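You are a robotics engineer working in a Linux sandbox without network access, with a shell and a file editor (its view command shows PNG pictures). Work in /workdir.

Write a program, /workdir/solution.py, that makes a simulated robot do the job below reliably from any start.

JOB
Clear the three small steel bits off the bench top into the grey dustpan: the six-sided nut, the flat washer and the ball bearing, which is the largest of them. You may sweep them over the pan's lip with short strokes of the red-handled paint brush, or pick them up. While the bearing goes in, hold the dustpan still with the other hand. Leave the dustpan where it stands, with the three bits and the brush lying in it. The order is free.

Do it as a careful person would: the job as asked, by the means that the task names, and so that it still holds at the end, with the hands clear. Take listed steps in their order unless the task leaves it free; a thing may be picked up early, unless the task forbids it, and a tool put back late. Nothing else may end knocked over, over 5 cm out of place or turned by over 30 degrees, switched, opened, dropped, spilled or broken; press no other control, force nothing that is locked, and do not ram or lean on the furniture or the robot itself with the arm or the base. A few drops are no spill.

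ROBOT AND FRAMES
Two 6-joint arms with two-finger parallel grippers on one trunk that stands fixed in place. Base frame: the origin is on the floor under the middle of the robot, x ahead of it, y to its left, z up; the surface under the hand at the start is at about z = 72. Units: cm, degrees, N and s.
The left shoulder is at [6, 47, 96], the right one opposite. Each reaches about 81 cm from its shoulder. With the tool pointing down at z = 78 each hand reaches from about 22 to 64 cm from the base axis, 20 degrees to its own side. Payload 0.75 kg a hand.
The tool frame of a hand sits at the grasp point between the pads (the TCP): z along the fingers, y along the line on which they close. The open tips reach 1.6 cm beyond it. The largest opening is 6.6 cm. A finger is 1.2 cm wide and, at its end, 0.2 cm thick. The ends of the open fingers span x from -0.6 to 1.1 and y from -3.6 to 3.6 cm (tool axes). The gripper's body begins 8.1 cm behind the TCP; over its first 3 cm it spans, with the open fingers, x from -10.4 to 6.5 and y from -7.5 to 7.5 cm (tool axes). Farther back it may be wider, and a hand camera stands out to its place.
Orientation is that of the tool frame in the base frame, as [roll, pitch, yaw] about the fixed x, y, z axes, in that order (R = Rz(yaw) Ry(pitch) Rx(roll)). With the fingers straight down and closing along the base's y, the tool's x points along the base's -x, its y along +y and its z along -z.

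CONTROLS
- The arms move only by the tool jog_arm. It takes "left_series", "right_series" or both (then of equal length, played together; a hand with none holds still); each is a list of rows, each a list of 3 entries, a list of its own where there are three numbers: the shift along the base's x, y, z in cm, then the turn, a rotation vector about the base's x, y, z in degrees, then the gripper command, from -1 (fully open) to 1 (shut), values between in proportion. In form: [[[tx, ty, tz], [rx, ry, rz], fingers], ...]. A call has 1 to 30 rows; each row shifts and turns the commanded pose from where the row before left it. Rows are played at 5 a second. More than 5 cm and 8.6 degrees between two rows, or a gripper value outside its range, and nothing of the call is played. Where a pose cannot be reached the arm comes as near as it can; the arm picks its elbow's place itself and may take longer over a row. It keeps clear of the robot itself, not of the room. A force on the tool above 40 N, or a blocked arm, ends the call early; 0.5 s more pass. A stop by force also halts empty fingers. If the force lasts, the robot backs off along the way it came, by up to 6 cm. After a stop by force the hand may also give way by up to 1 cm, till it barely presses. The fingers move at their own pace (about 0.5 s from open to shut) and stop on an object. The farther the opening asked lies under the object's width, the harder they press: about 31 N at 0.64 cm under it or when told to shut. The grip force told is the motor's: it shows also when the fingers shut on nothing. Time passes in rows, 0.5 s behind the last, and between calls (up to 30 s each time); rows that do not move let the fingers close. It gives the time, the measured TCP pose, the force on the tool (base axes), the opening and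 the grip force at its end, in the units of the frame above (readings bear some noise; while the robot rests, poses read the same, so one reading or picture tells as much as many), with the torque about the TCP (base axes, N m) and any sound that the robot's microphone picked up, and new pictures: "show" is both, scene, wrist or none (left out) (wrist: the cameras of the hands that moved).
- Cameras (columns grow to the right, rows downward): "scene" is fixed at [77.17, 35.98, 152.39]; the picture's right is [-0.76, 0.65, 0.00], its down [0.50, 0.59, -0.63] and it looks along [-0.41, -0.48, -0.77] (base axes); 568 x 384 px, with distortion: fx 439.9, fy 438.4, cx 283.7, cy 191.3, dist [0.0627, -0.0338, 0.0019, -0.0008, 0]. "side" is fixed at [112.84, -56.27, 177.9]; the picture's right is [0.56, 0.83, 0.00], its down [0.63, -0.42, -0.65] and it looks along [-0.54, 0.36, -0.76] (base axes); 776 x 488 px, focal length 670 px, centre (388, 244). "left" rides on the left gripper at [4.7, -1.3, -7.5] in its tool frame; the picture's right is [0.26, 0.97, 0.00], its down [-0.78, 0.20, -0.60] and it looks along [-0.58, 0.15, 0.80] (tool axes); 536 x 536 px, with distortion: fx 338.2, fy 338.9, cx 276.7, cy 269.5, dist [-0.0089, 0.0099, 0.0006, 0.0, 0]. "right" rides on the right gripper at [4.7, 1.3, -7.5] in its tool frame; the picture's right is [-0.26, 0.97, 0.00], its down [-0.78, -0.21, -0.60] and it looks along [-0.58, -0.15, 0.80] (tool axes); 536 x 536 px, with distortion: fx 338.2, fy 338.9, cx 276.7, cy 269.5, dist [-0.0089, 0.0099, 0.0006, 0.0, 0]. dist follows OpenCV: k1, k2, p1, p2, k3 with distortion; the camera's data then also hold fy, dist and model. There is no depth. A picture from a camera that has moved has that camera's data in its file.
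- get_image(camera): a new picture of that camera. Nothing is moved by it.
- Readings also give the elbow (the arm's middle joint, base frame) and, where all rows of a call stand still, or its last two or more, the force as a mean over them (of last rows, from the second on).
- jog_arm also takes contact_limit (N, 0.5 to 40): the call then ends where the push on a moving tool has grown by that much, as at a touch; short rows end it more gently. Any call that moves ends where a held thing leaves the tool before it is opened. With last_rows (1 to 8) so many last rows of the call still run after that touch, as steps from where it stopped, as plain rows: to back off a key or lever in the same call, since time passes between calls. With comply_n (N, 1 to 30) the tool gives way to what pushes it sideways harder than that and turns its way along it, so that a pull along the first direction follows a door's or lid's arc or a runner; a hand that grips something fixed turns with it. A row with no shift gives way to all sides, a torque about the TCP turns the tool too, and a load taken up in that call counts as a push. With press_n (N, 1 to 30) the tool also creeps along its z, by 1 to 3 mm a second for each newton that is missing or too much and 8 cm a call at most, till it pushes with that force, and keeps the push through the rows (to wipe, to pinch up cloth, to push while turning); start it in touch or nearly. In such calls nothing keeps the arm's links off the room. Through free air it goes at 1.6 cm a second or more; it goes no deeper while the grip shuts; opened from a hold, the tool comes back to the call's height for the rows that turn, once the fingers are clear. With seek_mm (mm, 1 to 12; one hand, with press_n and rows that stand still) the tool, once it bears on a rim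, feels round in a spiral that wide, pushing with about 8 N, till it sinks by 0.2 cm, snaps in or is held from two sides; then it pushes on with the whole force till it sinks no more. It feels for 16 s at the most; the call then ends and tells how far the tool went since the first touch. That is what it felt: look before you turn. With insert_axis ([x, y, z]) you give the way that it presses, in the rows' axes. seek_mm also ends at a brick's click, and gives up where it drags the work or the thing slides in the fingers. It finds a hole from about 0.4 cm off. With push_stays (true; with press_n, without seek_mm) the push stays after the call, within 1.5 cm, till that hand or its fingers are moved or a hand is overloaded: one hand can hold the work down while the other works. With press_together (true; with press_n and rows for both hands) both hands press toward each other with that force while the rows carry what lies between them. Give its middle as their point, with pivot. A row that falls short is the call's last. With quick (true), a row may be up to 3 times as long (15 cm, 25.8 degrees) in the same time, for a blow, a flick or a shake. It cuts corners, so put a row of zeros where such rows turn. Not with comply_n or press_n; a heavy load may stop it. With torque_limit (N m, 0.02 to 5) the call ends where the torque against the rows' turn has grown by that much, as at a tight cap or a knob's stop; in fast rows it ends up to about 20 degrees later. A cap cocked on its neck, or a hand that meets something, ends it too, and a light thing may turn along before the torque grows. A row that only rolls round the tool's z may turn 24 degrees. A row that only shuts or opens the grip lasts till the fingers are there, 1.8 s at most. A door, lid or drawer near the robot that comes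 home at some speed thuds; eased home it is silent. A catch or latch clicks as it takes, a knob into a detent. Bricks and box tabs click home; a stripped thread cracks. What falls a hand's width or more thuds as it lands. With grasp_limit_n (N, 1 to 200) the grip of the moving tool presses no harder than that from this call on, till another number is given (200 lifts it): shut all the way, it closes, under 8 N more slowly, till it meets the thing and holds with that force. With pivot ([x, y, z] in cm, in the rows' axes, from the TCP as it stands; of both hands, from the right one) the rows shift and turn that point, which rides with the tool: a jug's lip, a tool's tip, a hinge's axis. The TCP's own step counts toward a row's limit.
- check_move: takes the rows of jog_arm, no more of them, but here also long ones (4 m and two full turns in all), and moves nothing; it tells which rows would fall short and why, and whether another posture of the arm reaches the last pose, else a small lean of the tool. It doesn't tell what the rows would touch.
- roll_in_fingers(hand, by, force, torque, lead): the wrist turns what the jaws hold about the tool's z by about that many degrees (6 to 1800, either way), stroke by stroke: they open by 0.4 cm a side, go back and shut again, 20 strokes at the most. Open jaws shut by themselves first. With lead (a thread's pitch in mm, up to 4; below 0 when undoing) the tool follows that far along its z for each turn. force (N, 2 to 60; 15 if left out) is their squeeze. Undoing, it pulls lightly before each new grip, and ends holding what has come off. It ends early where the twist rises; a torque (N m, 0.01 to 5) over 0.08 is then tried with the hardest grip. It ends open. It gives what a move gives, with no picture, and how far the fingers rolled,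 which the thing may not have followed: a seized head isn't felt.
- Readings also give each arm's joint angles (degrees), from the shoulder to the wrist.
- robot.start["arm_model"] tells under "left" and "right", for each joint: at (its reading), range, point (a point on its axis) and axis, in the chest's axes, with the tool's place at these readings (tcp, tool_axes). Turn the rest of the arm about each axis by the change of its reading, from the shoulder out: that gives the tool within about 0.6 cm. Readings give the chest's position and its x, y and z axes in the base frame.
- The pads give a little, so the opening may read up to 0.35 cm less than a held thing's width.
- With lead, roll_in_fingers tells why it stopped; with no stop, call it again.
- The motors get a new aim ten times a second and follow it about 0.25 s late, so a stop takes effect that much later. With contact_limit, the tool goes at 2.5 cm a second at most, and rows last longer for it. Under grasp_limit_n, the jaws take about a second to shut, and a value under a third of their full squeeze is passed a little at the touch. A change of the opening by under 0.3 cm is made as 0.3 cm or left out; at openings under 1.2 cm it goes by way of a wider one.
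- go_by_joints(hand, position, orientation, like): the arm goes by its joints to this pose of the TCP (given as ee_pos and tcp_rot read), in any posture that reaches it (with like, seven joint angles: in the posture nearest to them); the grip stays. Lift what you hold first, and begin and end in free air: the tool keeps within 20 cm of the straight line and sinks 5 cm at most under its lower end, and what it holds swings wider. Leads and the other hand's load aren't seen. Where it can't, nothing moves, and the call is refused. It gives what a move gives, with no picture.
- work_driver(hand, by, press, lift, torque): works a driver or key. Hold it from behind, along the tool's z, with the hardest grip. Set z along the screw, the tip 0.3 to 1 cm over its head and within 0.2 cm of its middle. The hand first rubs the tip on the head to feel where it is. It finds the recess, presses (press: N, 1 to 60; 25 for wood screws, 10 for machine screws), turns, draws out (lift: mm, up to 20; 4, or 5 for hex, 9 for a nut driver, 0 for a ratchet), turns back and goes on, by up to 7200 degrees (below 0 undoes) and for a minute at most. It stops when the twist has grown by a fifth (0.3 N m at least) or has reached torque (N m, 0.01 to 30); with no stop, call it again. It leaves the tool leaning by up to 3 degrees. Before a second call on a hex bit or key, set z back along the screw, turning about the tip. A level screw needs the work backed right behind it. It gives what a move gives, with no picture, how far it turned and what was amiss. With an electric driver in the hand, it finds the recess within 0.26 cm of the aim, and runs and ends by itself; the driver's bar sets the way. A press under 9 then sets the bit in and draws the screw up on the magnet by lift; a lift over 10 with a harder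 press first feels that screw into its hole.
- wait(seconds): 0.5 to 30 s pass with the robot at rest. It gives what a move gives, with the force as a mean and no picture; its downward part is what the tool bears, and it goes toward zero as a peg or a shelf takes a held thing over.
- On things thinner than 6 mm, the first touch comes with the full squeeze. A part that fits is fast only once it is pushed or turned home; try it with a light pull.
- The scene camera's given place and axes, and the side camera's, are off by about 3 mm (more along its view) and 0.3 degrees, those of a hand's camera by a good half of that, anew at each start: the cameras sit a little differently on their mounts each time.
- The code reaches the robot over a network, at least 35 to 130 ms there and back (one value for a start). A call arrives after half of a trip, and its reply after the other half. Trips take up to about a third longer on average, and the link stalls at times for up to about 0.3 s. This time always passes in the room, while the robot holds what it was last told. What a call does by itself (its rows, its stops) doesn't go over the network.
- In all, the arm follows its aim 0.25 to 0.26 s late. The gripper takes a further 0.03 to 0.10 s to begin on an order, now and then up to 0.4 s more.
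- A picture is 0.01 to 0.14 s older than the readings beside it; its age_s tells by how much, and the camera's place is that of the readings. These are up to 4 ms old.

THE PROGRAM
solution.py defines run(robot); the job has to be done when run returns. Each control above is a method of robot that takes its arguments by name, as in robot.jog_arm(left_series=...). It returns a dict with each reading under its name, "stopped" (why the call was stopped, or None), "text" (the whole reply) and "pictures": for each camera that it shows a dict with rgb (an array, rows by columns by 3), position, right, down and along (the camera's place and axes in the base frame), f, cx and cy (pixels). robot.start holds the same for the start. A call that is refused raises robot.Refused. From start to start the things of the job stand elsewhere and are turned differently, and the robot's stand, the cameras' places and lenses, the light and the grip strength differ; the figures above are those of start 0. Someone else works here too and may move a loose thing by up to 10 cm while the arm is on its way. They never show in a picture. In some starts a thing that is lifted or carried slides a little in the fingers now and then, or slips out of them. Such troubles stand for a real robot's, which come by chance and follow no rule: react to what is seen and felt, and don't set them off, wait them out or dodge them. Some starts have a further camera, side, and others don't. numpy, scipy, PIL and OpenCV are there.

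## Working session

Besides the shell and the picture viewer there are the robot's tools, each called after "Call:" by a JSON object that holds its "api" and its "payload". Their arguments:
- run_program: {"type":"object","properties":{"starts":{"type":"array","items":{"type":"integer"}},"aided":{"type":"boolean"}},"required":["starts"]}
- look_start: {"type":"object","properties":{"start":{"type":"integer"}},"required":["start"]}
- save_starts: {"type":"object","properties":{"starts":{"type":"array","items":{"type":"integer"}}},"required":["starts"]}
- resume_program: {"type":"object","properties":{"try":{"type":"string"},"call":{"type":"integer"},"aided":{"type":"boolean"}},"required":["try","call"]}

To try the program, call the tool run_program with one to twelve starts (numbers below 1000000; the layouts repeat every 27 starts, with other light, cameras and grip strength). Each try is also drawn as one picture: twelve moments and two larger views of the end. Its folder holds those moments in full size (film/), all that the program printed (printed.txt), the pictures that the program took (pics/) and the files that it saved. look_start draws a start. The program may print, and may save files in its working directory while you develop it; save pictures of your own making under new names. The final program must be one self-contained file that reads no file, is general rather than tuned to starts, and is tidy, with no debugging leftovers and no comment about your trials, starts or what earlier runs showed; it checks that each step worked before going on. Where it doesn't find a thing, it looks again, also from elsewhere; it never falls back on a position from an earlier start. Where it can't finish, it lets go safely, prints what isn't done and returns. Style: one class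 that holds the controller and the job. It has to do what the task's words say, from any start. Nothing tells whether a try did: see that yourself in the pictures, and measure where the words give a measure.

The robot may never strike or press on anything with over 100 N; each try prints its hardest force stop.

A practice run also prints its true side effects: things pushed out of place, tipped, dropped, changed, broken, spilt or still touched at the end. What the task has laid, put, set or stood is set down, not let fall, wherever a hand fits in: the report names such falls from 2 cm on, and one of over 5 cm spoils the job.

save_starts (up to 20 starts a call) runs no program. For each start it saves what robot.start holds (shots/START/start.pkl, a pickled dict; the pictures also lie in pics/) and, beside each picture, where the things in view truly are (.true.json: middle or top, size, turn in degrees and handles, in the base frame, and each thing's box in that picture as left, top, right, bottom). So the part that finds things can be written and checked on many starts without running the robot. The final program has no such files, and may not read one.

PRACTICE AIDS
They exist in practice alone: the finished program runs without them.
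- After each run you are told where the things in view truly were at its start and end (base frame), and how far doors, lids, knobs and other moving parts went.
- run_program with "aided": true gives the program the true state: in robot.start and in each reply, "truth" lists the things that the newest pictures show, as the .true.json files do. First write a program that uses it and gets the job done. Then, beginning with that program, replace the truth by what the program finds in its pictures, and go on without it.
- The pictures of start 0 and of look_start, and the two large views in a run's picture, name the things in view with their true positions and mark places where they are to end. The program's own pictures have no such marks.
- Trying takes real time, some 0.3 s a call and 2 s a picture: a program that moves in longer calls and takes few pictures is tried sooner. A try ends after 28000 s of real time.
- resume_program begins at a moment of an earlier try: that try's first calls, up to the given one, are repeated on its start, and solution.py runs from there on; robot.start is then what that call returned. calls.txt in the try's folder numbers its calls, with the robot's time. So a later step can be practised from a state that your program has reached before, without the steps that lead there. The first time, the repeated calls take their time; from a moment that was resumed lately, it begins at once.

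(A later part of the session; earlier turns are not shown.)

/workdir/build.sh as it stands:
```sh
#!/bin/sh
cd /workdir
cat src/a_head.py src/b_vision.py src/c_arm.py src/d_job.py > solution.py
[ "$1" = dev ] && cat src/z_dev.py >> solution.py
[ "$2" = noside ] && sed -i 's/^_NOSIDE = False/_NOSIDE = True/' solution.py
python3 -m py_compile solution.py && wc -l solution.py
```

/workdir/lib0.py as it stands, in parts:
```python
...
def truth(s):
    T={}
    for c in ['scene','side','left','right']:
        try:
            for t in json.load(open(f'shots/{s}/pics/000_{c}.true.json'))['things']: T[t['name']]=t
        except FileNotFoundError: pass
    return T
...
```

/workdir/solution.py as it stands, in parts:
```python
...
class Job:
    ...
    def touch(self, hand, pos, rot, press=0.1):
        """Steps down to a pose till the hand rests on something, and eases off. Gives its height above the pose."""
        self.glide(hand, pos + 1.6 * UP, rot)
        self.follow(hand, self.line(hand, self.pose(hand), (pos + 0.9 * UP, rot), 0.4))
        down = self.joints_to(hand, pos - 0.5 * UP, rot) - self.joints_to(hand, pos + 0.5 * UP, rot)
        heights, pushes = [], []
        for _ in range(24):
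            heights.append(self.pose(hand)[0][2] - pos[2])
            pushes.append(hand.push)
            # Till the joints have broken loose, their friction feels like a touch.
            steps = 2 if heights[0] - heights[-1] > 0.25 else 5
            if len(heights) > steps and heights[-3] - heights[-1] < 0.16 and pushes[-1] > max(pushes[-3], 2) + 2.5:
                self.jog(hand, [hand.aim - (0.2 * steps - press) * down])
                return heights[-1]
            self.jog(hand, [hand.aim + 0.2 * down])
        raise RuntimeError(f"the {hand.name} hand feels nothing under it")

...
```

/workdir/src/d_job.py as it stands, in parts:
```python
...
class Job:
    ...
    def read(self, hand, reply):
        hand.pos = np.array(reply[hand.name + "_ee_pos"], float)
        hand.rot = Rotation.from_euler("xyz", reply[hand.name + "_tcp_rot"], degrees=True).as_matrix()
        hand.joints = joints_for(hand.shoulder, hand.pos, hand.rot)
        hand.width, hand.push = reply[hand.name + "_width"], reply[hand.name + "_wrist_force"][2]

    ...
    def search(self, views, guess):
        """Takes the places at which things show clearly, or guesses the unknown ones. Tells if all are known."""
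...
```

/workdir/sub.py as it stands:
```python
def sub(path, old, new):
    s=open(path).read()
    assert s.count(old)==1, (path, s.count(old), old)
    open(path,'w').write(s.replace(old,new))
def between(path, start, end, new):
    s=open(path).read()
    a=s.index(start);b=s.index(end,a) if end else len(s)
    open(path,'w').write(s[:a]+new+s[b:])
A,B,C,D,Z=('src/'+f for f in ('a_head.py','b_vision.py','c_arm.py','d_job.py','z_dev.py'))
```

```bash
cd /workdir && cat > t_slip.py <<'EOF'
import glob,re,numpy as np
rows=[]
for f in sorted(glob.glob('runs/0*/log.txt')):
    L=open(f).read().split('\n')
    for i,l in enumerate(L):
        m=re.search(r'grip brush \[(.*?)\] tilt (\d+) w (\S+)',l)
        if not m: continue
        fl=re.search(r'at \[(.*?)\] F\S+ \S+ (\S+)\] (\S+)',L[i-1])
        tr=[x for x in L[max(0,i-6):i] if 'spot brush' in x][-1]
        t=re.search(r'truth \(\[(.*?)\], (\S+), (\S+)\)',tr)
        if not t: continue
        c=np.array(t[1].split(','),float);a=np.radians(float(t[2]));p=np.array(fl[1].split(),float)
        d=p[:2]-c[:2];al=d@[np.cos(a),np.sin(a)];ac=d@[-np.sin(a),np.cos(a)]
        rest='\n'.join(L[i:]);rest=rest[:rest.index('\n> ') if '\n> ' in rest else None]
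        dr=re.search(r'level_brush droop (\S+) truth.*, (\d+)\)',rest)
        rows.append((float(m[3]),f"{f[5:-8]:14s} along {al:5.1f} across {ac:4.1f} z {p[2]:.2f} tilt {m[2]:>2s} w {m[3]:5s} Fz {fl[2]:5s} grip {fl[3]} droop {dr and dr[2]} {'SLIP' if 'left the tool' in rest else ''}"))
for r in sorted(rows):print(r[1])
EOF
python3 t_slip.py
```

```text
017_start212   along  -3.7 across  0.0 z 73.54 tilt 20 w 1.82  Fz 6.5   grip 33.2 droop 7 
011_start124   along  -4.4 across -0.4 z 73.57 tilt  5 w 2.13  Fz 6.8   grip 32.8 droop None 
017_start212   along  -4.3 across -0.4 z 73.55 tilt 20 w 2.13  Fz 8.9   grip 32.9 droop None SLIP
009_start58    along  -4.0 across  0.1 z 73.58 tilt  0 w 2.14  Fz 7.0   grip 27.7 droop None 
012_start126   along  -4.5 across -0.8 z 73.54 tilt 15 w 2.14  Fz 12.7  grip 33.0 droop 1 
015_start142   along  -3.5 across  0.2 z 73.60 tilt 10 w 2.14  Fz 2.9   grip 32.7 droop 5 
015_start155   along  -3.4 across -0.1 z 73.57 tilt  0 w 2.15  Fz 7.9   grip 33.0 droop 2 
009_start43    along  -4.4 across  0.2 z 73.59 tilt  0 w 2.16  Fz 7.5   grip 21.3 droop None 
011_start118   along  -4.4 across  0.2 z 73.43 tilt 30 w 2.16  Fz 4.9   grip 33.0 droop None SLIP
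015_start152   along  -3.7 across  0.3 z 73.49 tilt 25 w 2.16  Fz 4.5   grip 25.8 droop 5 
016_start192   along  -4.4 across -0.4 z 73.50 tilt 25 w 2.16  Fz 7.0   grip 32.6 droop 2 
016_start197   along  -3.2 across -0.1 z 73.82 tilt 20 w 2.16  Fz 5.7   grip 27.3 droop 4 
016_start197   along  -3.6 across -0.2 z 73.59 tilt  0 w 2.16  Fz 8.1   grip 26.6 droop 3 
017_start197   along  -4.7 across  0.3 z 73.44 tilt 30 w 2.16  Fz 6.5   grip 27.0 droop 3 
010_start124   along  -4.0 across -0.3 z 73.39 tilt 35 w 2.17  Fz 6.3   grip 33.4 droop None 
010_start124   along  -4.1 across -0.1 z 73.29 tilt 40 w 2.17  Fz 7.8   grip 33.0 droop None 
012_start124   along  -4.7 across -0.5 z 73.56 tilt 10 w 2.17  Fz 7.8   grip 32.7 droop 0 
015_start144   along  -3.5 across  0.1 z 73.60 tilt  0 w 2.17  Fz 5.0   grip 26.2 droop 3 
015_start157   along  -2.4 across -0.0 z 73.62 tilt  0 w 2.17  Fz 8.6   grip 32.9 droop 1 
016_start212   along  -4.5 across -0.3 z 73.54 tilt 20 w 2.17  Fz 8.9   grip 33.0 droop 4 
017_start226   along  -3.9 across  0.6 z 73.49 tilt 25 w 2.17  Fz 3.2   grip 28.1 droop 4 
017_start239   along  -4.8 across -0.3 z 73.55 tilt 20 w 2.17  Fz 9.6   grip 32.9 droop None SLIP
009_start43    along  -3.4 across -0.2 z 73.54 tilt 15 w 2.18  Fz 7.4   grip 20.9 droop None SLIP
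010_start131   along  -4.1 across -0.8 z 73.56 tilt 20 w 2.18  Fz 5.1   grip 21.7 droop None 
016_start201   along  -5.1 across  1.5 z 73.47 tilt 25 w 2.18  Fz 7.1   grip 26.0 droop 5 
017_start229   along  -4.5 across -0.5 z 73.43 tilt 30 w 2.19  Fz 5.0   grip 27.1 droop 3 
009_start55    along  -4.5 across -0.3 z 73.55 tilt 10 w 2.2   Fz 9.3   grip 24.8 droop None 
011_start118   along  -3.1 across  0.3 z 73.80 tilt 25 w 2.2   Fz 9.5   grip 32.5 droop None 
012_start118   along  -4.1 across -0.1 z 73.43 tilt 30 w 2.2   Fz 7.8   grip 32.7 droop 4 
016_start189   along  -3.3 across  0.1 z 73.68 tilt  5 w 2.2   Fz 4.9   grip 33.0 droop 3 
016_start197   along  -4.4 across -0.1 z 73.47 tilt 25 w 2.2   Fz 8.0   grip 27.0 droop 2 
017_start197   along  -3.7 across -0.4 z 73.58 tilt  0 w 2.2   Fz 7.7   grip 27.0 droop None SLIP
009_start57    along  -4.1 across -0.1 z 73.53 tilt 25 w 2.21  Fz 4.9   grip 32.9 droop None 
017_start243   along  -3.8 across  0.2 z 73.65 tilt  5 w 2.21  Fz 7.0   grip 32.9 droop 2 
016_start191   along  -3.9 across  0.1 z 73.59 tilt 10 w 2.22  Fz 6.4   grip 32.0 droop 1 
008_start45    along  -2.4 across -0.2 z 73.60 tilt  0 w 2.23  Fz 7.3   grip 32.5 droop None 
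008_start62    along  -3.7 across  1.1 z 73.60 tilt  0 w 2.23  Fz 6.0   grip 32.7 droop None SLIP
009_start56    along  -3.5 across  0.9 z 73.59 tilt 10 w 2.23  Fz 6.4   grip 26.0 droop None 
012_start62    along  -3.4 across -0.3 z 73.48 tilt 25 w 2.23  Fz 8.1   grip 32.5 droop 1 
012_start62    along  -3.7 across  0.9 z 73.61 tilt  0 w 2.23  Fz 6.9   grip 33.0 droop 2 
015_start151   along  -3.8 across  0.1 z 73.60 tilt  5 w 2.23  Fz 5.7   grip 29.1 droop 2 
015_start160   along  -4.0 across  0.5 z 73.57 tilt  5 w 2.23  Fz 9.3   grip 24.7 droop 1 
011_start130   along  -2.4 across -0.1 z 73.62 tilt  0 w 2.24  Fz 7.9   grip 33.1 droop None 
012_start70    along  -3.9 across -0.3 z 73.57 tilt  0 w 2.24  Fz 5.3   grip 27.6 droop 3 
017_start197   along  -3.9 across -0.3 z 73.56 tilt  0 w 2.24  Fz 9.2   grip 27.2 droop 2 
017_start232   along  -4.0 across -0.3 z 73.59 tilt 10 w 2.25  Fz 6.8   grip 33.0 droop 3 
009_start54    along  -4.0 across  1.7 z 73.68 tilt  5 w 2.26  Fz 5.5   grip 25.0 droop None 
011_start120   along  -5.2 across -0.1 z 73.44 tilt 30 w 2.27  Fz 5.6   grip 20.5 droop None 
017_start232   along  -4.8 across  0.1 z 73.61 tilt  0 w 2.27  Fz 8.7   grip 33.3 droop 1 
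016_start190   along  -3.8 across -0.5 z 73.58 tilt 10 w 2.28  Fz 7.4   grip 33.3 droop 3 
008_start62    along  -3.5 across -0.6 z 73.43 tilt 25 w 2.29  Fz 6.0   grip 32.6 droop None 
008_start62    along  -3.8 across  0.9 z 73.61 tilt  0 w 2.29  Fz 10.8  grip 32.5 droop None 
008_start46    along  -2.8 across  2.1 z 73.59 tilt 10 w 2.3   Fz 9.1   grip 32.7 droop None 
016_start193   along  -3.3 across -0.0 z 73.61 tilt  5 w 2.33  Fz 8.2   grip 33.3 droop 2 
009_start40    along  -4.4 across -0.4 z 73.79 tilt 25 w 2.34  Fz 5.2   grip 32.6 droop None 
012_start70    along  -2.7 across  0.4 z 73.58 tilt  0 w 2.34  Fz 7.3   grip 28.3 droop 1 
015_start149   along  -2.5 across  0.0 z 73.60 tilt  0 w 2.35  Fz 7.0   grip 21.7 droop 5 
012_start126   along  -3.2 across -0.3 z 73.60 tilt  0 w 2.37  Fz 7.0   grip 32.7 droop None SLIP
015_start151   along  -3.0 across -0.4 z 73.58 tilt  0 w 2.37  Fz 7.4   grip 28.7 droop 3 
017_start234   along  -2.5 across -0.5 z 73.61 tilt  0 w 2.42  Fz 10.8  grip 29.1 droop 1 
009_start58    along  -2.8 across -0.0 z 73.61 tilt  5 w 2.43  Fz 6.7   grip 27.8 droop None 
008_start40    along  -5.4 across -0.2 z 73.44 tilt 30 w 2.46  Fz 4.7   grip 32.9 droop None 
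010_start126   along  -3.1 across -0.1 z 73.62 tilt  0 w 2.46  Fz 9.0   grip 32.8 droop None 
009_start43    along  -2.3 across  0.1 z 73.72 tilt 10 w 2.47  Fz 8.3   grip 21.0 droop None 
011_start124   along  -2.3 across  0.0 z 73.60 tilt  0 w 2.47  Fz 5.2   grip 32.9 droop None 
012_start124   along  -2.2 across -0.1 z 73.66 tilt  5 w 2.55  Fz 6.5   grip 33.4 droop 3 
017_start238   along  -2.0 across  0.6 z 73.62 tilt  0 w 2.55  Fz 6.7   grip 33.4 droop 0 
017_start239   along  -3.5 across -0.3 z 73.80 tilt 20 w 2.55  Fz 6.2   grip 32.6 droop 5 
012_start40    along  -4.8 across -0.1 z 73.44 tilt 30 w 2.69  Fz 5.1   grip 33.4 droop 26 
011_start118   along  -7.9 across  0.3 z 74.02 tilt  0 w 3.0   Fz 8.8   grip 33.0 droop None 
008_start40    along   5.0 across -0.5 z 73.49 tilt 25 w 4.99  Fz 5.8   grip 33.0 droop None 
009_start40    along   4.7 across -0.7 z 73.52 tilt 25 w 4.99  Fz 6.5   grip 33.2 droop None 
011_start119   along   3.8 across -0.8 z 73.37 tilt 35 w 4.99  Fz 4.9   grip 31.3 droop None 
008_start60    along   4.2 across  0.1 z 73.32 tilt 40 w 5.0   Fz 6.6   grip 30.8 droop None 
009_start60    along   3.7 across -0.3 z 73.28 tilt 40 w 5.0   Fz 4.8   grip 30.9 droop None 
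010_start113   along   3.9 across -0.2 z 73.49 tilt 25 w 5.0   Fz 6.1   grip 32.7 droop None 
010_start134   along   3.5 across  0.6 z 73.45 tilt 30 w 5.0   Fz 6.1   grip 23.9 droop None 
011_start118   along   2.4 across  0.1 z 73.61 tilt  0 w 5.0   Fz 8.3   grip 32.8 droop None 
012_start118   along   2.4 across  0.1 z 73.58 tilt  0 w 5.0   Fz 8.5   grip 32.9 droop 6 
012_start40    along   5.0 across -0.5 z 73.51 tilt 25 w 5.01  Fz 6.3   grip 33.0 droop 29 
016_start215   along   4.3 across  0.2 z 73.43 tilt 30 w 5.01  Fz 7.4   grip 33.2 droop 1 
017_start229   along   4.0 across  0.4 z 73.50 tilt 25 w 5.01  Fz 9.7   grip 27.0 droop 4 
009_start60    along   4.1 across  0.5 z 73.28 tilt 40 w 5.02  Fz 11.3  grip 30.9 droop None 
016_start194   along   2.5 across -0.5 z 73.79 tilt 20 w 5.02  Fz 10.3  grip 29.6 droop 2 
016_start194   along   3.9 across -0.2 z 73.50 tilt 25 w 5.02  Fz 8.6   grip 29.7 droop 1 
016_start195   along   4.4 across  0.6 z 73.31 tilt 40 w 5.02  Fz 5.2   grip 22.0 droop 4 
017_start194   along   4.1 across -0.3 z 73.53 tilt 25 w 5.02  Fz 8.5   grip 29.9 droop 4 
017_start226   along   2.2 across -0.3 z 73.61 tilt  0 w 5.02  Fz 9.4   grip 28.1 droop 1 
016_start200   along   2.9 across -0.9 z 73.35 tilt 35 w 5.04  Fz 5.5   grip 20.2 droop 3 
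```

```bash
cd /workdir && ./build.sh dev
```

```text
1437 solution.py
```

Call:
{"api": "run_program", "payload": {"starts": [232,70,259,286], "aided": true}}

```text
start 232: the program ran to its end; ended at 346 s after 274 calls; force stops 1, the hardest at 40 N; side effects: none; picture: runs/018_start232/film.png
truly, at the start (base frame, cm): nut middle [37.1, 38.1, 72.4], turned -82.0 degrees; dustpan middle [59.9, 11.6, 75.2], turned 172.0 degrees; washer middle [49.1, 47.8, 72.1], turned 173.0 degrees; spare bearing middle [41.9, 40.9, 72.5], turned -16.0 degrees; paint brush middle [49.3, -12.4, 72.8], turned -16.0 degrees; burnt copper hank middle [57.5, -25.9, 72.9], turned -55.0 degrees
truly, at the end (base frame, cm): nut middle [53.8, 5.9, 72.8], turned 72.0 degrees; dustpan middle [60.3, 12.3, 75.2], turned 171.0 degrees; washer middle [50.6, 16.0, 72.6], turned 106.0 degrees; spare bearing middle [52.2, 21.7, 73.0], turned -112.0 degrees; paint brush middle [54.0, 13.9, 73.3], turned 42.0 degrees; burnt copper hank middle [58.6, -31.6, 72.9], turned -160.0 degrees; burnt copper hank middle [57.5, -25.9, 72.9], turned -55.0 degrees; copper scrap tray middle [60.5, -30.2, 73.7], turned -88.0 degrees; burnt copper hank middle [62.6, -35.2, 72.9], turned -32.0 degrees; burnt copper hank middle [62.9, -28.0, 72.9], turned -102.0 degrees
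truly, parts that move: parts drawer slides from 0 (shut) to 320 (open) mm: 0 at the start, 0 to 0 on the way, 0 at the end; tape drawer slides from 0 (shut) to 320 (open) mm: 0 at the start, 0 to 0 on the way, 0 at the end; tool drawer slides from 0 (shut) to 320 (open) mm: 0 at the start, 0 to 0 on the way, 0 at the end; pliers handle turns from 0 (shut) to 32 (open) degrees: -0 at the start, -0 to -0 on the way, -0 at the end; kitchen scale tare button slides from 0 (shut) to 2 (open) mm: -0 at the start, -0 to -0 on the way, -0 at the end
Setback: the washer isn't under the hand any more.
Setback: the left hand's move ended early (stopped in row 1 (left hand): the force on the tool passed its limit at 40 N (the readings are from after the stop); the commanded pose is now the measured one).
The bits and the brush lie in the dustpan.
calls 274 pictures 63 t 344.9

start 70: the program ran to its end; ended at 361 s after 280 calls; force stops 1, the hardest at 40 N; side effects: none; picture: runs/018_start70/film.png
truly, at the start (base frame, cm): nut middle [37.1, 38.1, 72.4], turned -82.0 degrees; dustpan middle [59.9, 11.6, 75.2], turned 172.0 degrees; washer middle [49.1, 47.8, 72.1], turned 173.0 degrees; spare bearing middle [41.9, 40.9, 72.5], turned -16.0 degrees; paint brush middle [49.3, -12.4, 72.8], turned -16.0 degrees; burnt copper hank middle [57.5, -25.9, 72.9], turned -55.0 degrees; burnt copper hank middle [58.6, -31.6, 72.9], turned -160.0 degrees; copper scrap tray middle [60.5, -30.2, 73.7], turned -88.0 degrees
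truly, at the end (base frame, cm): nut middle [54.1, 6.4, 72.8], turned 71.0 degrees; dustpan middle [60.7, 12.6, 75.2], turned 170.0 degrees; washer middle [50.6, 15.3, 72.6], turned 137.0 degrees; spare bearing middle [53.0, 20.8, 73.0], turned -74.0 degrees; paint brush middle [54.7, 14.0, 73.2], turned 42.0 degrees; burnt copper hank middle [58.6, -31.6, 72.9], turned -160.0 degrees; burnt copper hank middle [57.5, -25.9, 72.9], turned -55.0 degrees; copper scrap tray middle [60.5, -30.2, 73.7], turned -88.0 degrees; burnt copper hank middle [62.6, -35.2, 72.9], turned -32.0 degrees; burnt copper hank middle [62.9, -28.0, 72.9], turned -102.0 degrees
truly, parts that move: parts drawer slides from 0 (shut) to 320 (open) mm: 0 at the start, 0 to 0 on the way, 0 at the end; tape drawer slides from 0 (shut) to 320 (open) mm: 0 at the start, 0 to 0 on the way, 0 at the end; tool drawer slides from 0 (shut) to 320 (open) mm: 0 at the start, 0 to 0 on the way, 0 at the end; pliers handle turns from 0 (shut) to 32 (open) degrees: -0 at the start, -0 to -0 on the way, -0 at the end; kitchen scale tare button slides from 0 (shut) to 2 (open) mm: -0 at the start, -0 to -0 on the way, -0 at the end
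Setback: the right hand's move ended early (stopped in row 1 (right hand): the force on the tool passed its limit at 40 N (the readings are from after the stop); the commanded pose is now the measured one).
The bits and the brush lie in the dustpan.
calls 280 pictures 59 t 359.8

start 259: the program ran to its end; ended at 324 s after 262 calls; force stops 0; side effects: none; picture: runs/018_start259/film.png
truly, at the start (base frame, cm): nut middle [37.1, 38.1, 72.4], turned -82.0 degrees; dustpan middle [59.9, 11.6, 75.2], turned 172.0 degrees; washer middle [49.1, 47.8, 72.1], turned 173.0 degrees; spare bearing middle [41.9, 40.9, 72.5], turned -16.0 degrees; paint brush middle [49.3, -12.4, 72.8], turned -16.0 degrees; burnt copper hank middle [57.5, -25.9, 72.9], turned -55.0 degrees
truly, at the end (base frame, cm): nut middle [53.5, 5.3, 72.8], turned 72.0 degrees; dustpan middle [60.4, 12.6, 75.2], turned 170.0 degrees; washer middle [50.4, 16.3, 72.6], turned 139.0 degrees; spare bearing middle [52.5, 21.6, 73.0], turned -93.0 degrees; paint brush middle [53.2, 12.3, 73.3], turned 43.0 degrees; burnt copper hank middle [58.6, -31.6, 72.9], turned -160.0 degrees; burnt copper hank middle [57.5, -25.9, 72.9], turned -55.0 degrees; copper scrap tray middle [60.5, -30.2, 73.7], turned -88.0 degrees; burnt copper hank middle [62.6, -35.2, 72.9], turned -32.0 degrees; burnt copper hank middle [62.9, -28.0, 72.9], turned -102.0 degrees
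truly, parts that move: parts drawer slides from 0 (shut) to 320 (open) mm: 0 at the start, 0 to 0 on the way, 0 at the end; tape drawer slides from 0 (shut) to 320 (open) mm: 0 at the start, 0 to 0 on the way, 0 at the end; tool drawer slides from 0 (shut) to 320 (open) mm: 0 at the start, 0 to 0 on the way, 0 at the end; pliers handle turns from 0 (shut) to 32 (open) degrees: -0 at the start, -0 to -0 on the way, -0 at the end; kitchen scale tare button slides from 0 (shut) to 2 (open) mm: -0 at the start, -0 to -0 on the way, -0 at the end
Setback: the washer isn't under the hand any more.
The bits and the brush lie in the dustpan.
calls 262 pictures 59 t 323.4

start 286: the program ran to its end; ended at 357 s after 250 calls; force stops 0; side effects: none; picture: runs/018_start286/film.png
truly, at the start (base frame, cm): nut middle [37.1, 38.1, 72.4], turned -82.0 degrees; dustpan middle [59.9, 11.6, 75.2], turned 172.0 degrees; washer middle [49.1, 47.8, 72.1], turned 173.0 degrees; spare bearing middle [41.9, 40.9, 72.5], turned -16.0 degrees; paint brush middle [49.3, -12.4, 72.8], turned -16.0 degrees
truly, at the end (base frame, cm): nut middle [50.6, 18.5, 72.8], turned -166.0 degrees; dustpan middle [60.1, 12.3, 75.2], turned 172.0 degrees; washer middle [50.4, 15.5, 72.6], turned 144.0 degrees; spare bearing middle [52.3, 21.7, 73.0], turned -91.0 degrees; paint brush middle [54.0, 13.4, 73.2], turned 45.0 degrees; burnt copper hank middle [58.6, -31.6, 72.9], turned -160.0 degrees; burnt copper hank middle [57.5, -25.9, 72.9], turned -55.0 degrees; copper scrap tray middle [60.5, -30.2, 73.7], turned -88.0 degrees; burnt copper hank middle [62.6, -35.2, 72.9], turned -32.0 degrees; burnt copper hank middle [62.9, -28.0, 72.9], turned -102.0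 degrees
truly, parts that move: parts drawer slides from 0 (shut) to 320 (open) mm: 0 at the start, 0 to 0 on the way, 0 at the end; tape drawer slides from 0 (shut) to 320 (open) mm: 0 at the start, 0 to 0 on the way, 0 at the end; kitchen scale tare button slides from 0 (shut) to 2 (open) mm: -0 at the start, -0 to -0 on the way, -0 at the end; pliers handle turns from 0 (shut) to 32 (open) degrees: -0 at the start, -0 to -0 on the way, -0 at the end
The bits and the brush lie in the dustpan.
calls 250 pictures 68 t 355.9
```

```bash
cd /workdir && python3 chk.py 018; for r in 232 70; do echo "=== $r"; grep -n -B14 -A3 "TEXT stopped" runs/018_start$r/log.txt | grep -v "fit_\|bits " | sed 's/ \+/ /g; s/twist.*//; s/sag \[[^]]*\]//' | cut -c1-200; done
```

```text
018_start70 L16 pan1.3 hold['15/0.26']  be(9,-7) wa(10,-1) nu(5,7) br(6,-0) droop 4 tours 1 touches 12 maxh 0.66
018_start232 L16 pan0.9 hold['15/0.25']  be(9,-8) wa(10,-2) nu(5,7) br(6,-1) droop 0 tours 1 touches 13 maxh 0.97
018_start259 L16 pan1.2 hold['16/0.25']  be(9,-7) wa(10,-2) nu(6,8) br(7,2) droop 0 tours 1 touches 11 maxh 1.3
018_start286 L16 pan0.9 hold['16/0.26']  be(9,-8) wa(10,-2) nu(10,-5) br(6,-0) droop 0 tours 2 touches 11 maxh 1.36
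=== 232
331- follow l n2 at [40.7 45.79 74.66] miss [0.12 0.05 0.09] 0.6  F[-7.8, -0.2, 7.3] w4.55
332- jog [40.73 45.8 74.48] push 7.0 w4.55
333- jog [40.73 45.83 74.24] push 7.2 w4.55
334- jog [40.74 45.85 74.09] push 6.8 w4.55
335- jog [40.75 45.84 73.94] push 6.5 w4.55
336- jog [40.7 45.85 73.76] push 7.2 w4.55
337- jog [40.73 45.84 73.71] push 13.1 w4.55
338- jog [40.77 45.89 73.68] push 21.1 w4.55
339- jog [40.77 45.89 73.68] push 15.6 w4.55
340- touch height 0.01
341- look #28 l z73.6 - shift [ 0.02 -0.16 0.11] 
343- spot washer near [40.3 45.74 0. ] -> [40.34 45.72 0. ] truth ([40.3, 45.9, 72.1], -164.0, 0)
344- aim_at miss [ 0.15 -0.17 -0.01]
345: TEXT stopped in row 1 (left hand): the force on the tool passed its limit at 40 N (the readings are from after the stop); the commanded pose is now the measured one | time_s: 253.8 / left_ee_pos:
346- ! pick the left hand's move ended early (stopped in row 1 (left hand): the force on the tool passed its limit at 40 N (the readings are from after the stop); the commanded pose is now the measure
347- ! put_away the left hand's move ended early (stopped in row 1 (left hand): the force on the tool passed its limit at 40 N (the readings are from after the stop); the commanded pose is now the mea
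348- fingers l 5.9 -> 5.95 at [40.82 45.99 73.72] F[-2.2, -2.0, 0.7] 0.1
=== 70
49- jog [42.96 3.48 74.58] push 11.3 w3.96
50- jog [43.01 3.56 74.58] push 10.6 w3.93
51- jog [43.02 3.57 74.58] push 12.7 w3.93
52- jog [43.06 3.64 74.55] push 10.4 w3.89
53- jog [43.07 3.64 74.55] push 12.0 w3.89
54- jog [43.08 3.7 74.54] push 11.9 w3.93
55- jog [43.08 3.71 74.54] push 11.1 w3.93
56- jog [43.09 3.72 74.53] push 10.7 w3.93
57- jog [43.1 3.73 74.53] push 11.6 w3.93
58- jog [43.2 3.94 74.49] push 9.1 w3.89
59- jog [43.2 3.94 74.49] push 11.8 w3.89
60- jog [43.23 3.98 74.51] push 12.9 w3.93
61- jog [43.23 3.97 74.51] push 10.7 w3.96
62- touch height 0.66
63: TEXT stopped in row 1 (right hand): the force on the tool passed its limit at 40 N (the readings are from after the stop); the commanded pose is now the measured one | time_s: 78.9 / left_ee_pos: 
64- ! hold_pan the right hand's move ended early (stopped in row 1 (right hand): the force on the tool passed its limit at 40 N (the readings are from after the stop); the commanded pose is now the me
65- ! sight the right hand's move ended early (stopped in row 1 (right hand): the force on the tool passed its limit at 40 N (the readings are from after the stop); the commanded pose is now the measu
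66- ! put_away the right hand's move ended early (stopped in row 1 (right hand): the force on the tool passed its limit at 40 N (the readings are from after the stop); the commanded pose is now the me
```

```bash
cd /workdir && for r in 232 70 259 286; do echo "=== $r"; awk '/> hold_pan/{p=1} /> pick bearing/{p=0} p' runs/018_start$r/log.txt | grep -v "fit_\|bits \|jog " | sed 's/ \+/ /g; s/twist.*//; s/sag \[[^]]*\]//' | cut -c1-150 | grep -v "follow l\|plan \|look #\|spot" | tail -9; done; for r in 232 259; do grep -B12 "washer isn't under" runs/018_start$r/log.txt | grep "spot\|bits" | head -4| cut -c1-160; done
```

```text
=== 232
 follow r n25 at [37.17 1.97 84.57] miss [-0.51 -0.23 -0.78] 2.9  F[-8.1, -20.0, 1.9] w4.0
 locate_pan [ 59.98 11.92 171.62] 0.45 was [ 59.98 11.36 172.19] truth ([59.9, 11.6, 75.2], 172.0, 0)
 follow r n6 at [40.75 2.81 77.04] miss [-0.17 -0.06 -0.31] 0.3  F[-13.8, -26.7, 5.4] w4.0
 > touch [call 16 t=59.0]
 follow r n2 at [42.64 2.49 75.42] miss [ 0.11 -0.14 -0.03] 0.3  F[-15.1, -28.9, 6.3] w4.0
 follow r n2 at [42.68 2.53 74.95] miss [ 0.15 -0.1 0.2 ] 0.5  F[-13.4, -23.7, 7.0] w4.0
 touch height 0.97
 fingers r 0.0 -> 0.25 at [42.93 2.91 74.81] F[15.6, 29.7, 1.3] 33.0
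 grip pan [15.48 12.1 1.85] tilt 25 w 0.25
=== 70
 > touch [call 46 t=96.3]
 follow r n2 at [44.08 2.49 75.62] miss [-0.13 -0. -0.14] 0.3  F[-15.5, -26.5, 6.7] w4.06
 follow r n1 at [44.41 2.5 75.9 ] miss [0.2 0.01 0.14] 0.3  F[-10.0, -17.3, -0.2] w4.06
 follow r n1 at [44.34 2.53 75.85] miss [0.13 0.04 0.09] 0.1  F[13.2, 22.5, -4.5] w4.06
 follow r n1 at [44.14 2.39 75.36] miss [-0.07 -0.1 -0.4 ] 0.5  F[9.7, 17.4, -5.4] w4.06
 follow r n2 at [44.31 2.68 75.74] miss [0.11 0.21 0.68] 0.6  F[-6.9, -11.4, 4.8] w4.06
 touch height 0.06
 fingers r 0.0 -> 0.26 at [44.28 2.76 74.25] F[-2.3, -4.5, 6.7] 28.6
 grip pan [14.83 12.1 2.15] tilt 25 w 0.26
=== 259
 follow r n25 at [35.67 2.24 84.36] miss [-0.45 -0.14 -0.93] 2.4  F[-9.5, -25.6, 0.3] w4.0
 locate_pan [ 59.68 11.36 172.58] 0.45 was [ 59.68 11.4 172.29] truth ([59.9, 11.6, 75.2], 172.0, 0)
 follow r n6 at [40.01 2.69 77.26] miss [-0.17 -0.01 -0.03] 0.4  F[-12.1, -25.7, 6.8] w4.0
 > touch [call 16 t=58.7]
 follow r n2 at [42.32 2.42 75.47] miss [0.14 0.04 0.08] 0.3  F[-14.1, -27.3, 7.1] w4.0
 follow r n2 at [42.3 2.38 74.92] miss [ 0.12 -0. 0.23] 0.3  F[-14.6, -26.0, 9.1] w3.99
 touch height 1.30
 fingers r 0.0 -> 0.25 at [43.02 3.57 74.94] F[2.3, 3.8, -0.1] 33.0
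 grip pan [15.5 12.1 1.79] tilt 30 w 0.25
=== 286
 follow r n25 at [35.05 2. 84.28] miss [-0.83 0.02 -1.01] 2.5  F[-9.0, -25.9, 0.5] w4.0
 locate_pan [ 59.56 11.04 172.06] 0.58 was [ 59.44 11. 172.29] truth ([59.9, 11.6, 75.2], 172.0, 0)
 follow r n6 at [40.3 1.78 77.13] miss [-0.23 -0.11 -0.16] 0.5  F[-12.7, -23.5, 6.1] w4.0
 > touch [call 42 t=122.2]
 follow r n2 at [42.65 1.55 75.45] miss [ 0.13 -0.04 0.06] 0.2  F[-14.0, -26.2, 7.4] w4.0
 follow r n2 at [42.61 1.82 75.18] miss [0.09 0.23 0.49] 0.6  F[-14.3, -26.0, 10.0] w3.97
 touch height 1.36
 fingers r 0.0 -> 0.26 at [42.81 2.21 75.12] F[7.0, 13.0, 7.2] 31.1
 grip pan [15.5 12.1 1.79] tilt 30 w 0.26
    bits bearing: washer:49.1/47.7=0.86 nut:
    spot washer near [49.1 47.7  0. ] -> [49.12 47.72  0.  ] truth ([49.1, 47.8, 72.1], 173.0, 0)
    bits bearing: washer: nut:
    spot washer near [49.12 47.72  0.  ] -> None truth ([40.3, 45.9, 72.1], -164.0, 0)
    bits bearing: washer:48.9/47.7=0.86 nut:54.2/33.9=0.26
    spot washer near [48.9 47.7  0. ] -> [48.92 47.72  0.  ] truth ([49.1, 47.8, 72.1], 173.0, 0)
    bits bearing: washer: nut:
    spot washer near [48.92 47.72  0.  ] -> None truth ([41.5, 45.1, 72.1], 168.0, 0)
```

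```bash
cd /workdir && cat > t_touch.py <<'EOF'
import glob,re,numpy as np
T=[]
for f in sorted(glob.glob('runs/01[5-9]*/log.txt')):
    L=open(f).read().split('\n');cur=None;ctx=''
    for i,l in enumerate(L):
        if re.match(r' *> (pick|set_down|hold_pan)',l): ctx=' '.join(l.split()[1:3])
        if '> touch' in l: cur=[]
        m=re.match(r' *follow .* at \[(.*?)\].* F\[\S+ \S+ (\S+)\]',l)
        if cur is not None and m: cur=[(float(m[1].split()[2]),float(m[2]))]
        m=re.match(r' *jog +\[(.*?)\] push (\S+)',l)
        if cur is not None and m: cur.append((float(m[1].split()[2]),float(m[2])))
        m=re.search(r'touch height (\S+)',l)
        if m and cur is not None: T.append((f[5:-8],ctx,np.array(cur[:-1]),float(m[1])));cur=None
print(len(T));P=np.array([t[2][-1,1] for t in T]);print(np.percentile(P,[5,25,50,75,90,97,100]))
for thr,dh in ((4,0.1),(4.5,0.08),(5,0.1),(3.5,0.1)):
    early=[];Pn=[]
    for f,c,a,h in T:
        k=len(a)-1
        for j in range(2,len(a)):
            if a[0,0]-a[j,0]>0.25 and a[j-1,0]-a[j,0]<dh and a[j,1]>max(a[j-1,1],2)+thr: k=j;break
        Pn.append(a[k,1])
        if k<len(a)-1: early.append((a[k,0]-a[-1,0],len(a)-1-k,f,c))
    print(thr,dh,len(early),np.percentile(Pn,[50,90,97,100]),sorted(early)[-5:])
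EOF
python3 t_touch.py
```

```text
329
[ 8.4   9.7  10.8  13.3  17.2  21.18 25.5 ]
4 0.1 44 [10.7  14.62 17.5  24.1 ] [(np.float64(0.010000000000005116), 1, '018_start232', 'pick washer'), (np.float64(0.010000000000005116), 1, '018_start286', 'pick bearing'), (np.float64(0.010000000000005116), 1, '018_start70', 'pick bearing'), (np.float64(0.029999999999986926), 1, '018_start232', 'pick washer'), (np.float64(0.030000000000001137), 1, '015_start160', 'pick bearing')]
4.5 0.08 33 [10.8   14.92  17.516 24.1  ] [(np.float64(0.010000000000005116), 1, '018_start232', 'pick washer'), (np.float64(0.010000000000005116), 1, '018_start286', 'pick bearing'), (np.float64(0.010000000000005116), 1, '018_start70', 'pick bearing'), (np.float64(0.029999999999986926), 1, '018_start232', 'pick washer'), (np.float64(0.030000000000001137), 1, '015_start160', 'pick bearing')]
5 0.1 22 [10.8  15.24 17.9  24.1 ] [(np.float64(0.010000000000005116), 1, '017_start239', 'pick bearing'), (np.float64(0.010000000000005116), 1, '018_start232', 'pick bearing'), (np.float64(0.010000000000005116), 1, '018_start232', 'pick washer'), (np.float64(0.029999999999986926), 1, '018_start232', 'pick washer'), (np.float64(0.030000000000001137), 1, '015_start160', 'pick bearing')]
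3.5 0.1 63 [10.5   14.14  17.416 24.1  ] [(np.float64(0.010000000000005116), 1, '018_start286', 'pick bearing'), (np.float64(0.010000000000005116), 1, '018_start70', 'pick bearing'), (np.float64(0.029999999999986926), 1, '018_start232', 'pick washer'), (np.float64(0.030000000000001137), 1, '015_start160', 'pick bearing'), (np.float64(0.030000000000001137), 1, '016_start197', 'pick washer')]
```

```bash
cd /workdir && python3 - <<'EOF'
from sub import *
sub(D,'''            # Till the joints have broken loose, their friction feels like a touch.
            steps = 2 if heights[0] - heights[-1] > 0.25 else 5
            if len(heights) > steps and heights[-3] - heights[-1] < 0.16 and pushes[-1] > max(pushes[-3], 2) + 2.5:
''','''            sunk, grown = np.subtract(heights, heights[-1]), pushes[-1] - np.maximum(pushes, 2)
            # Till the joints have broken loose, their friction feels like a touch.
            loose = sunk[0] > 0.25
            sharp = loose and sunk[-2] < 0.1 and grown[-2] > 3.5
            steps = 1 if sharp else 2 if loose else 5
            if sharp or len(sunk) > steps and sunk[-3] < 0.16 and grown[-3] > 2.5:
''')
EOF
./build.sh && cp -r src src_v3 && python3 - <<'EOF'
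import ast,re,collections
s=open('/workdir/solution.py').read();t=ast.parse(s)
names=collections.Counter(re.findall(r'[A-Za-z_]\w*',s))
for n in ast.walk(t):
    if isinstance(n,(ast.FunctionDef,ast.ClassDef)) and names[n.name]<2: print('unused def',n.name)
    if isinstance(n,ast.Name) and isinstance(n.ctx,ast.Store) and names[n.id]<2: print('unused name',n.id,n.lineno)
for f in ast.walk(t):
    if isinstance(f,ast.FunctionDef):
        loads={n.id for n in ast.walk(f) if isinstance(n,ast.Name) and isinstance(n.ctx,ast.Load)}
        stores={n.id for n in ast.walk(f) if isinstance(n,ast.Name) and isinstance(n.ctx,ast.Store)}|{a.arg for a in f.args.args}
        u=stores-loads-{'_'}
        if u: print(f.name,u)
print(max(map(len,s.split('\n'))), 'open(' in s)
EOF
```

```text
1331 solution.py
unused def __init__
read {'self'}
waist {'self'}
feels {'self'}
arc {'self'}
120 False
```

```bash
cd /workdir && python3 -c "
import numpy as np
r=np.random.default_rng(7);L=r.permutation(27);print([int(27*r.integers(20,30000)+l) for l in L]);print(L)"
```

```text
[801080, 377923, 174823, 684598, 130224, 694616, 496353, 93411, 36118, 360555, 29403, 115123, 417332, 785926, 377900, 654946, 742933, 667104, 509874, 357847, 416696, 216080, 402755, 307613, 200901, 804528, 10082]
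[17  4 25 13  3 14 12 18 19 24  0 22 20 10  8  7  1 15  6 16  5 26 23  2
 21  9 11]
```

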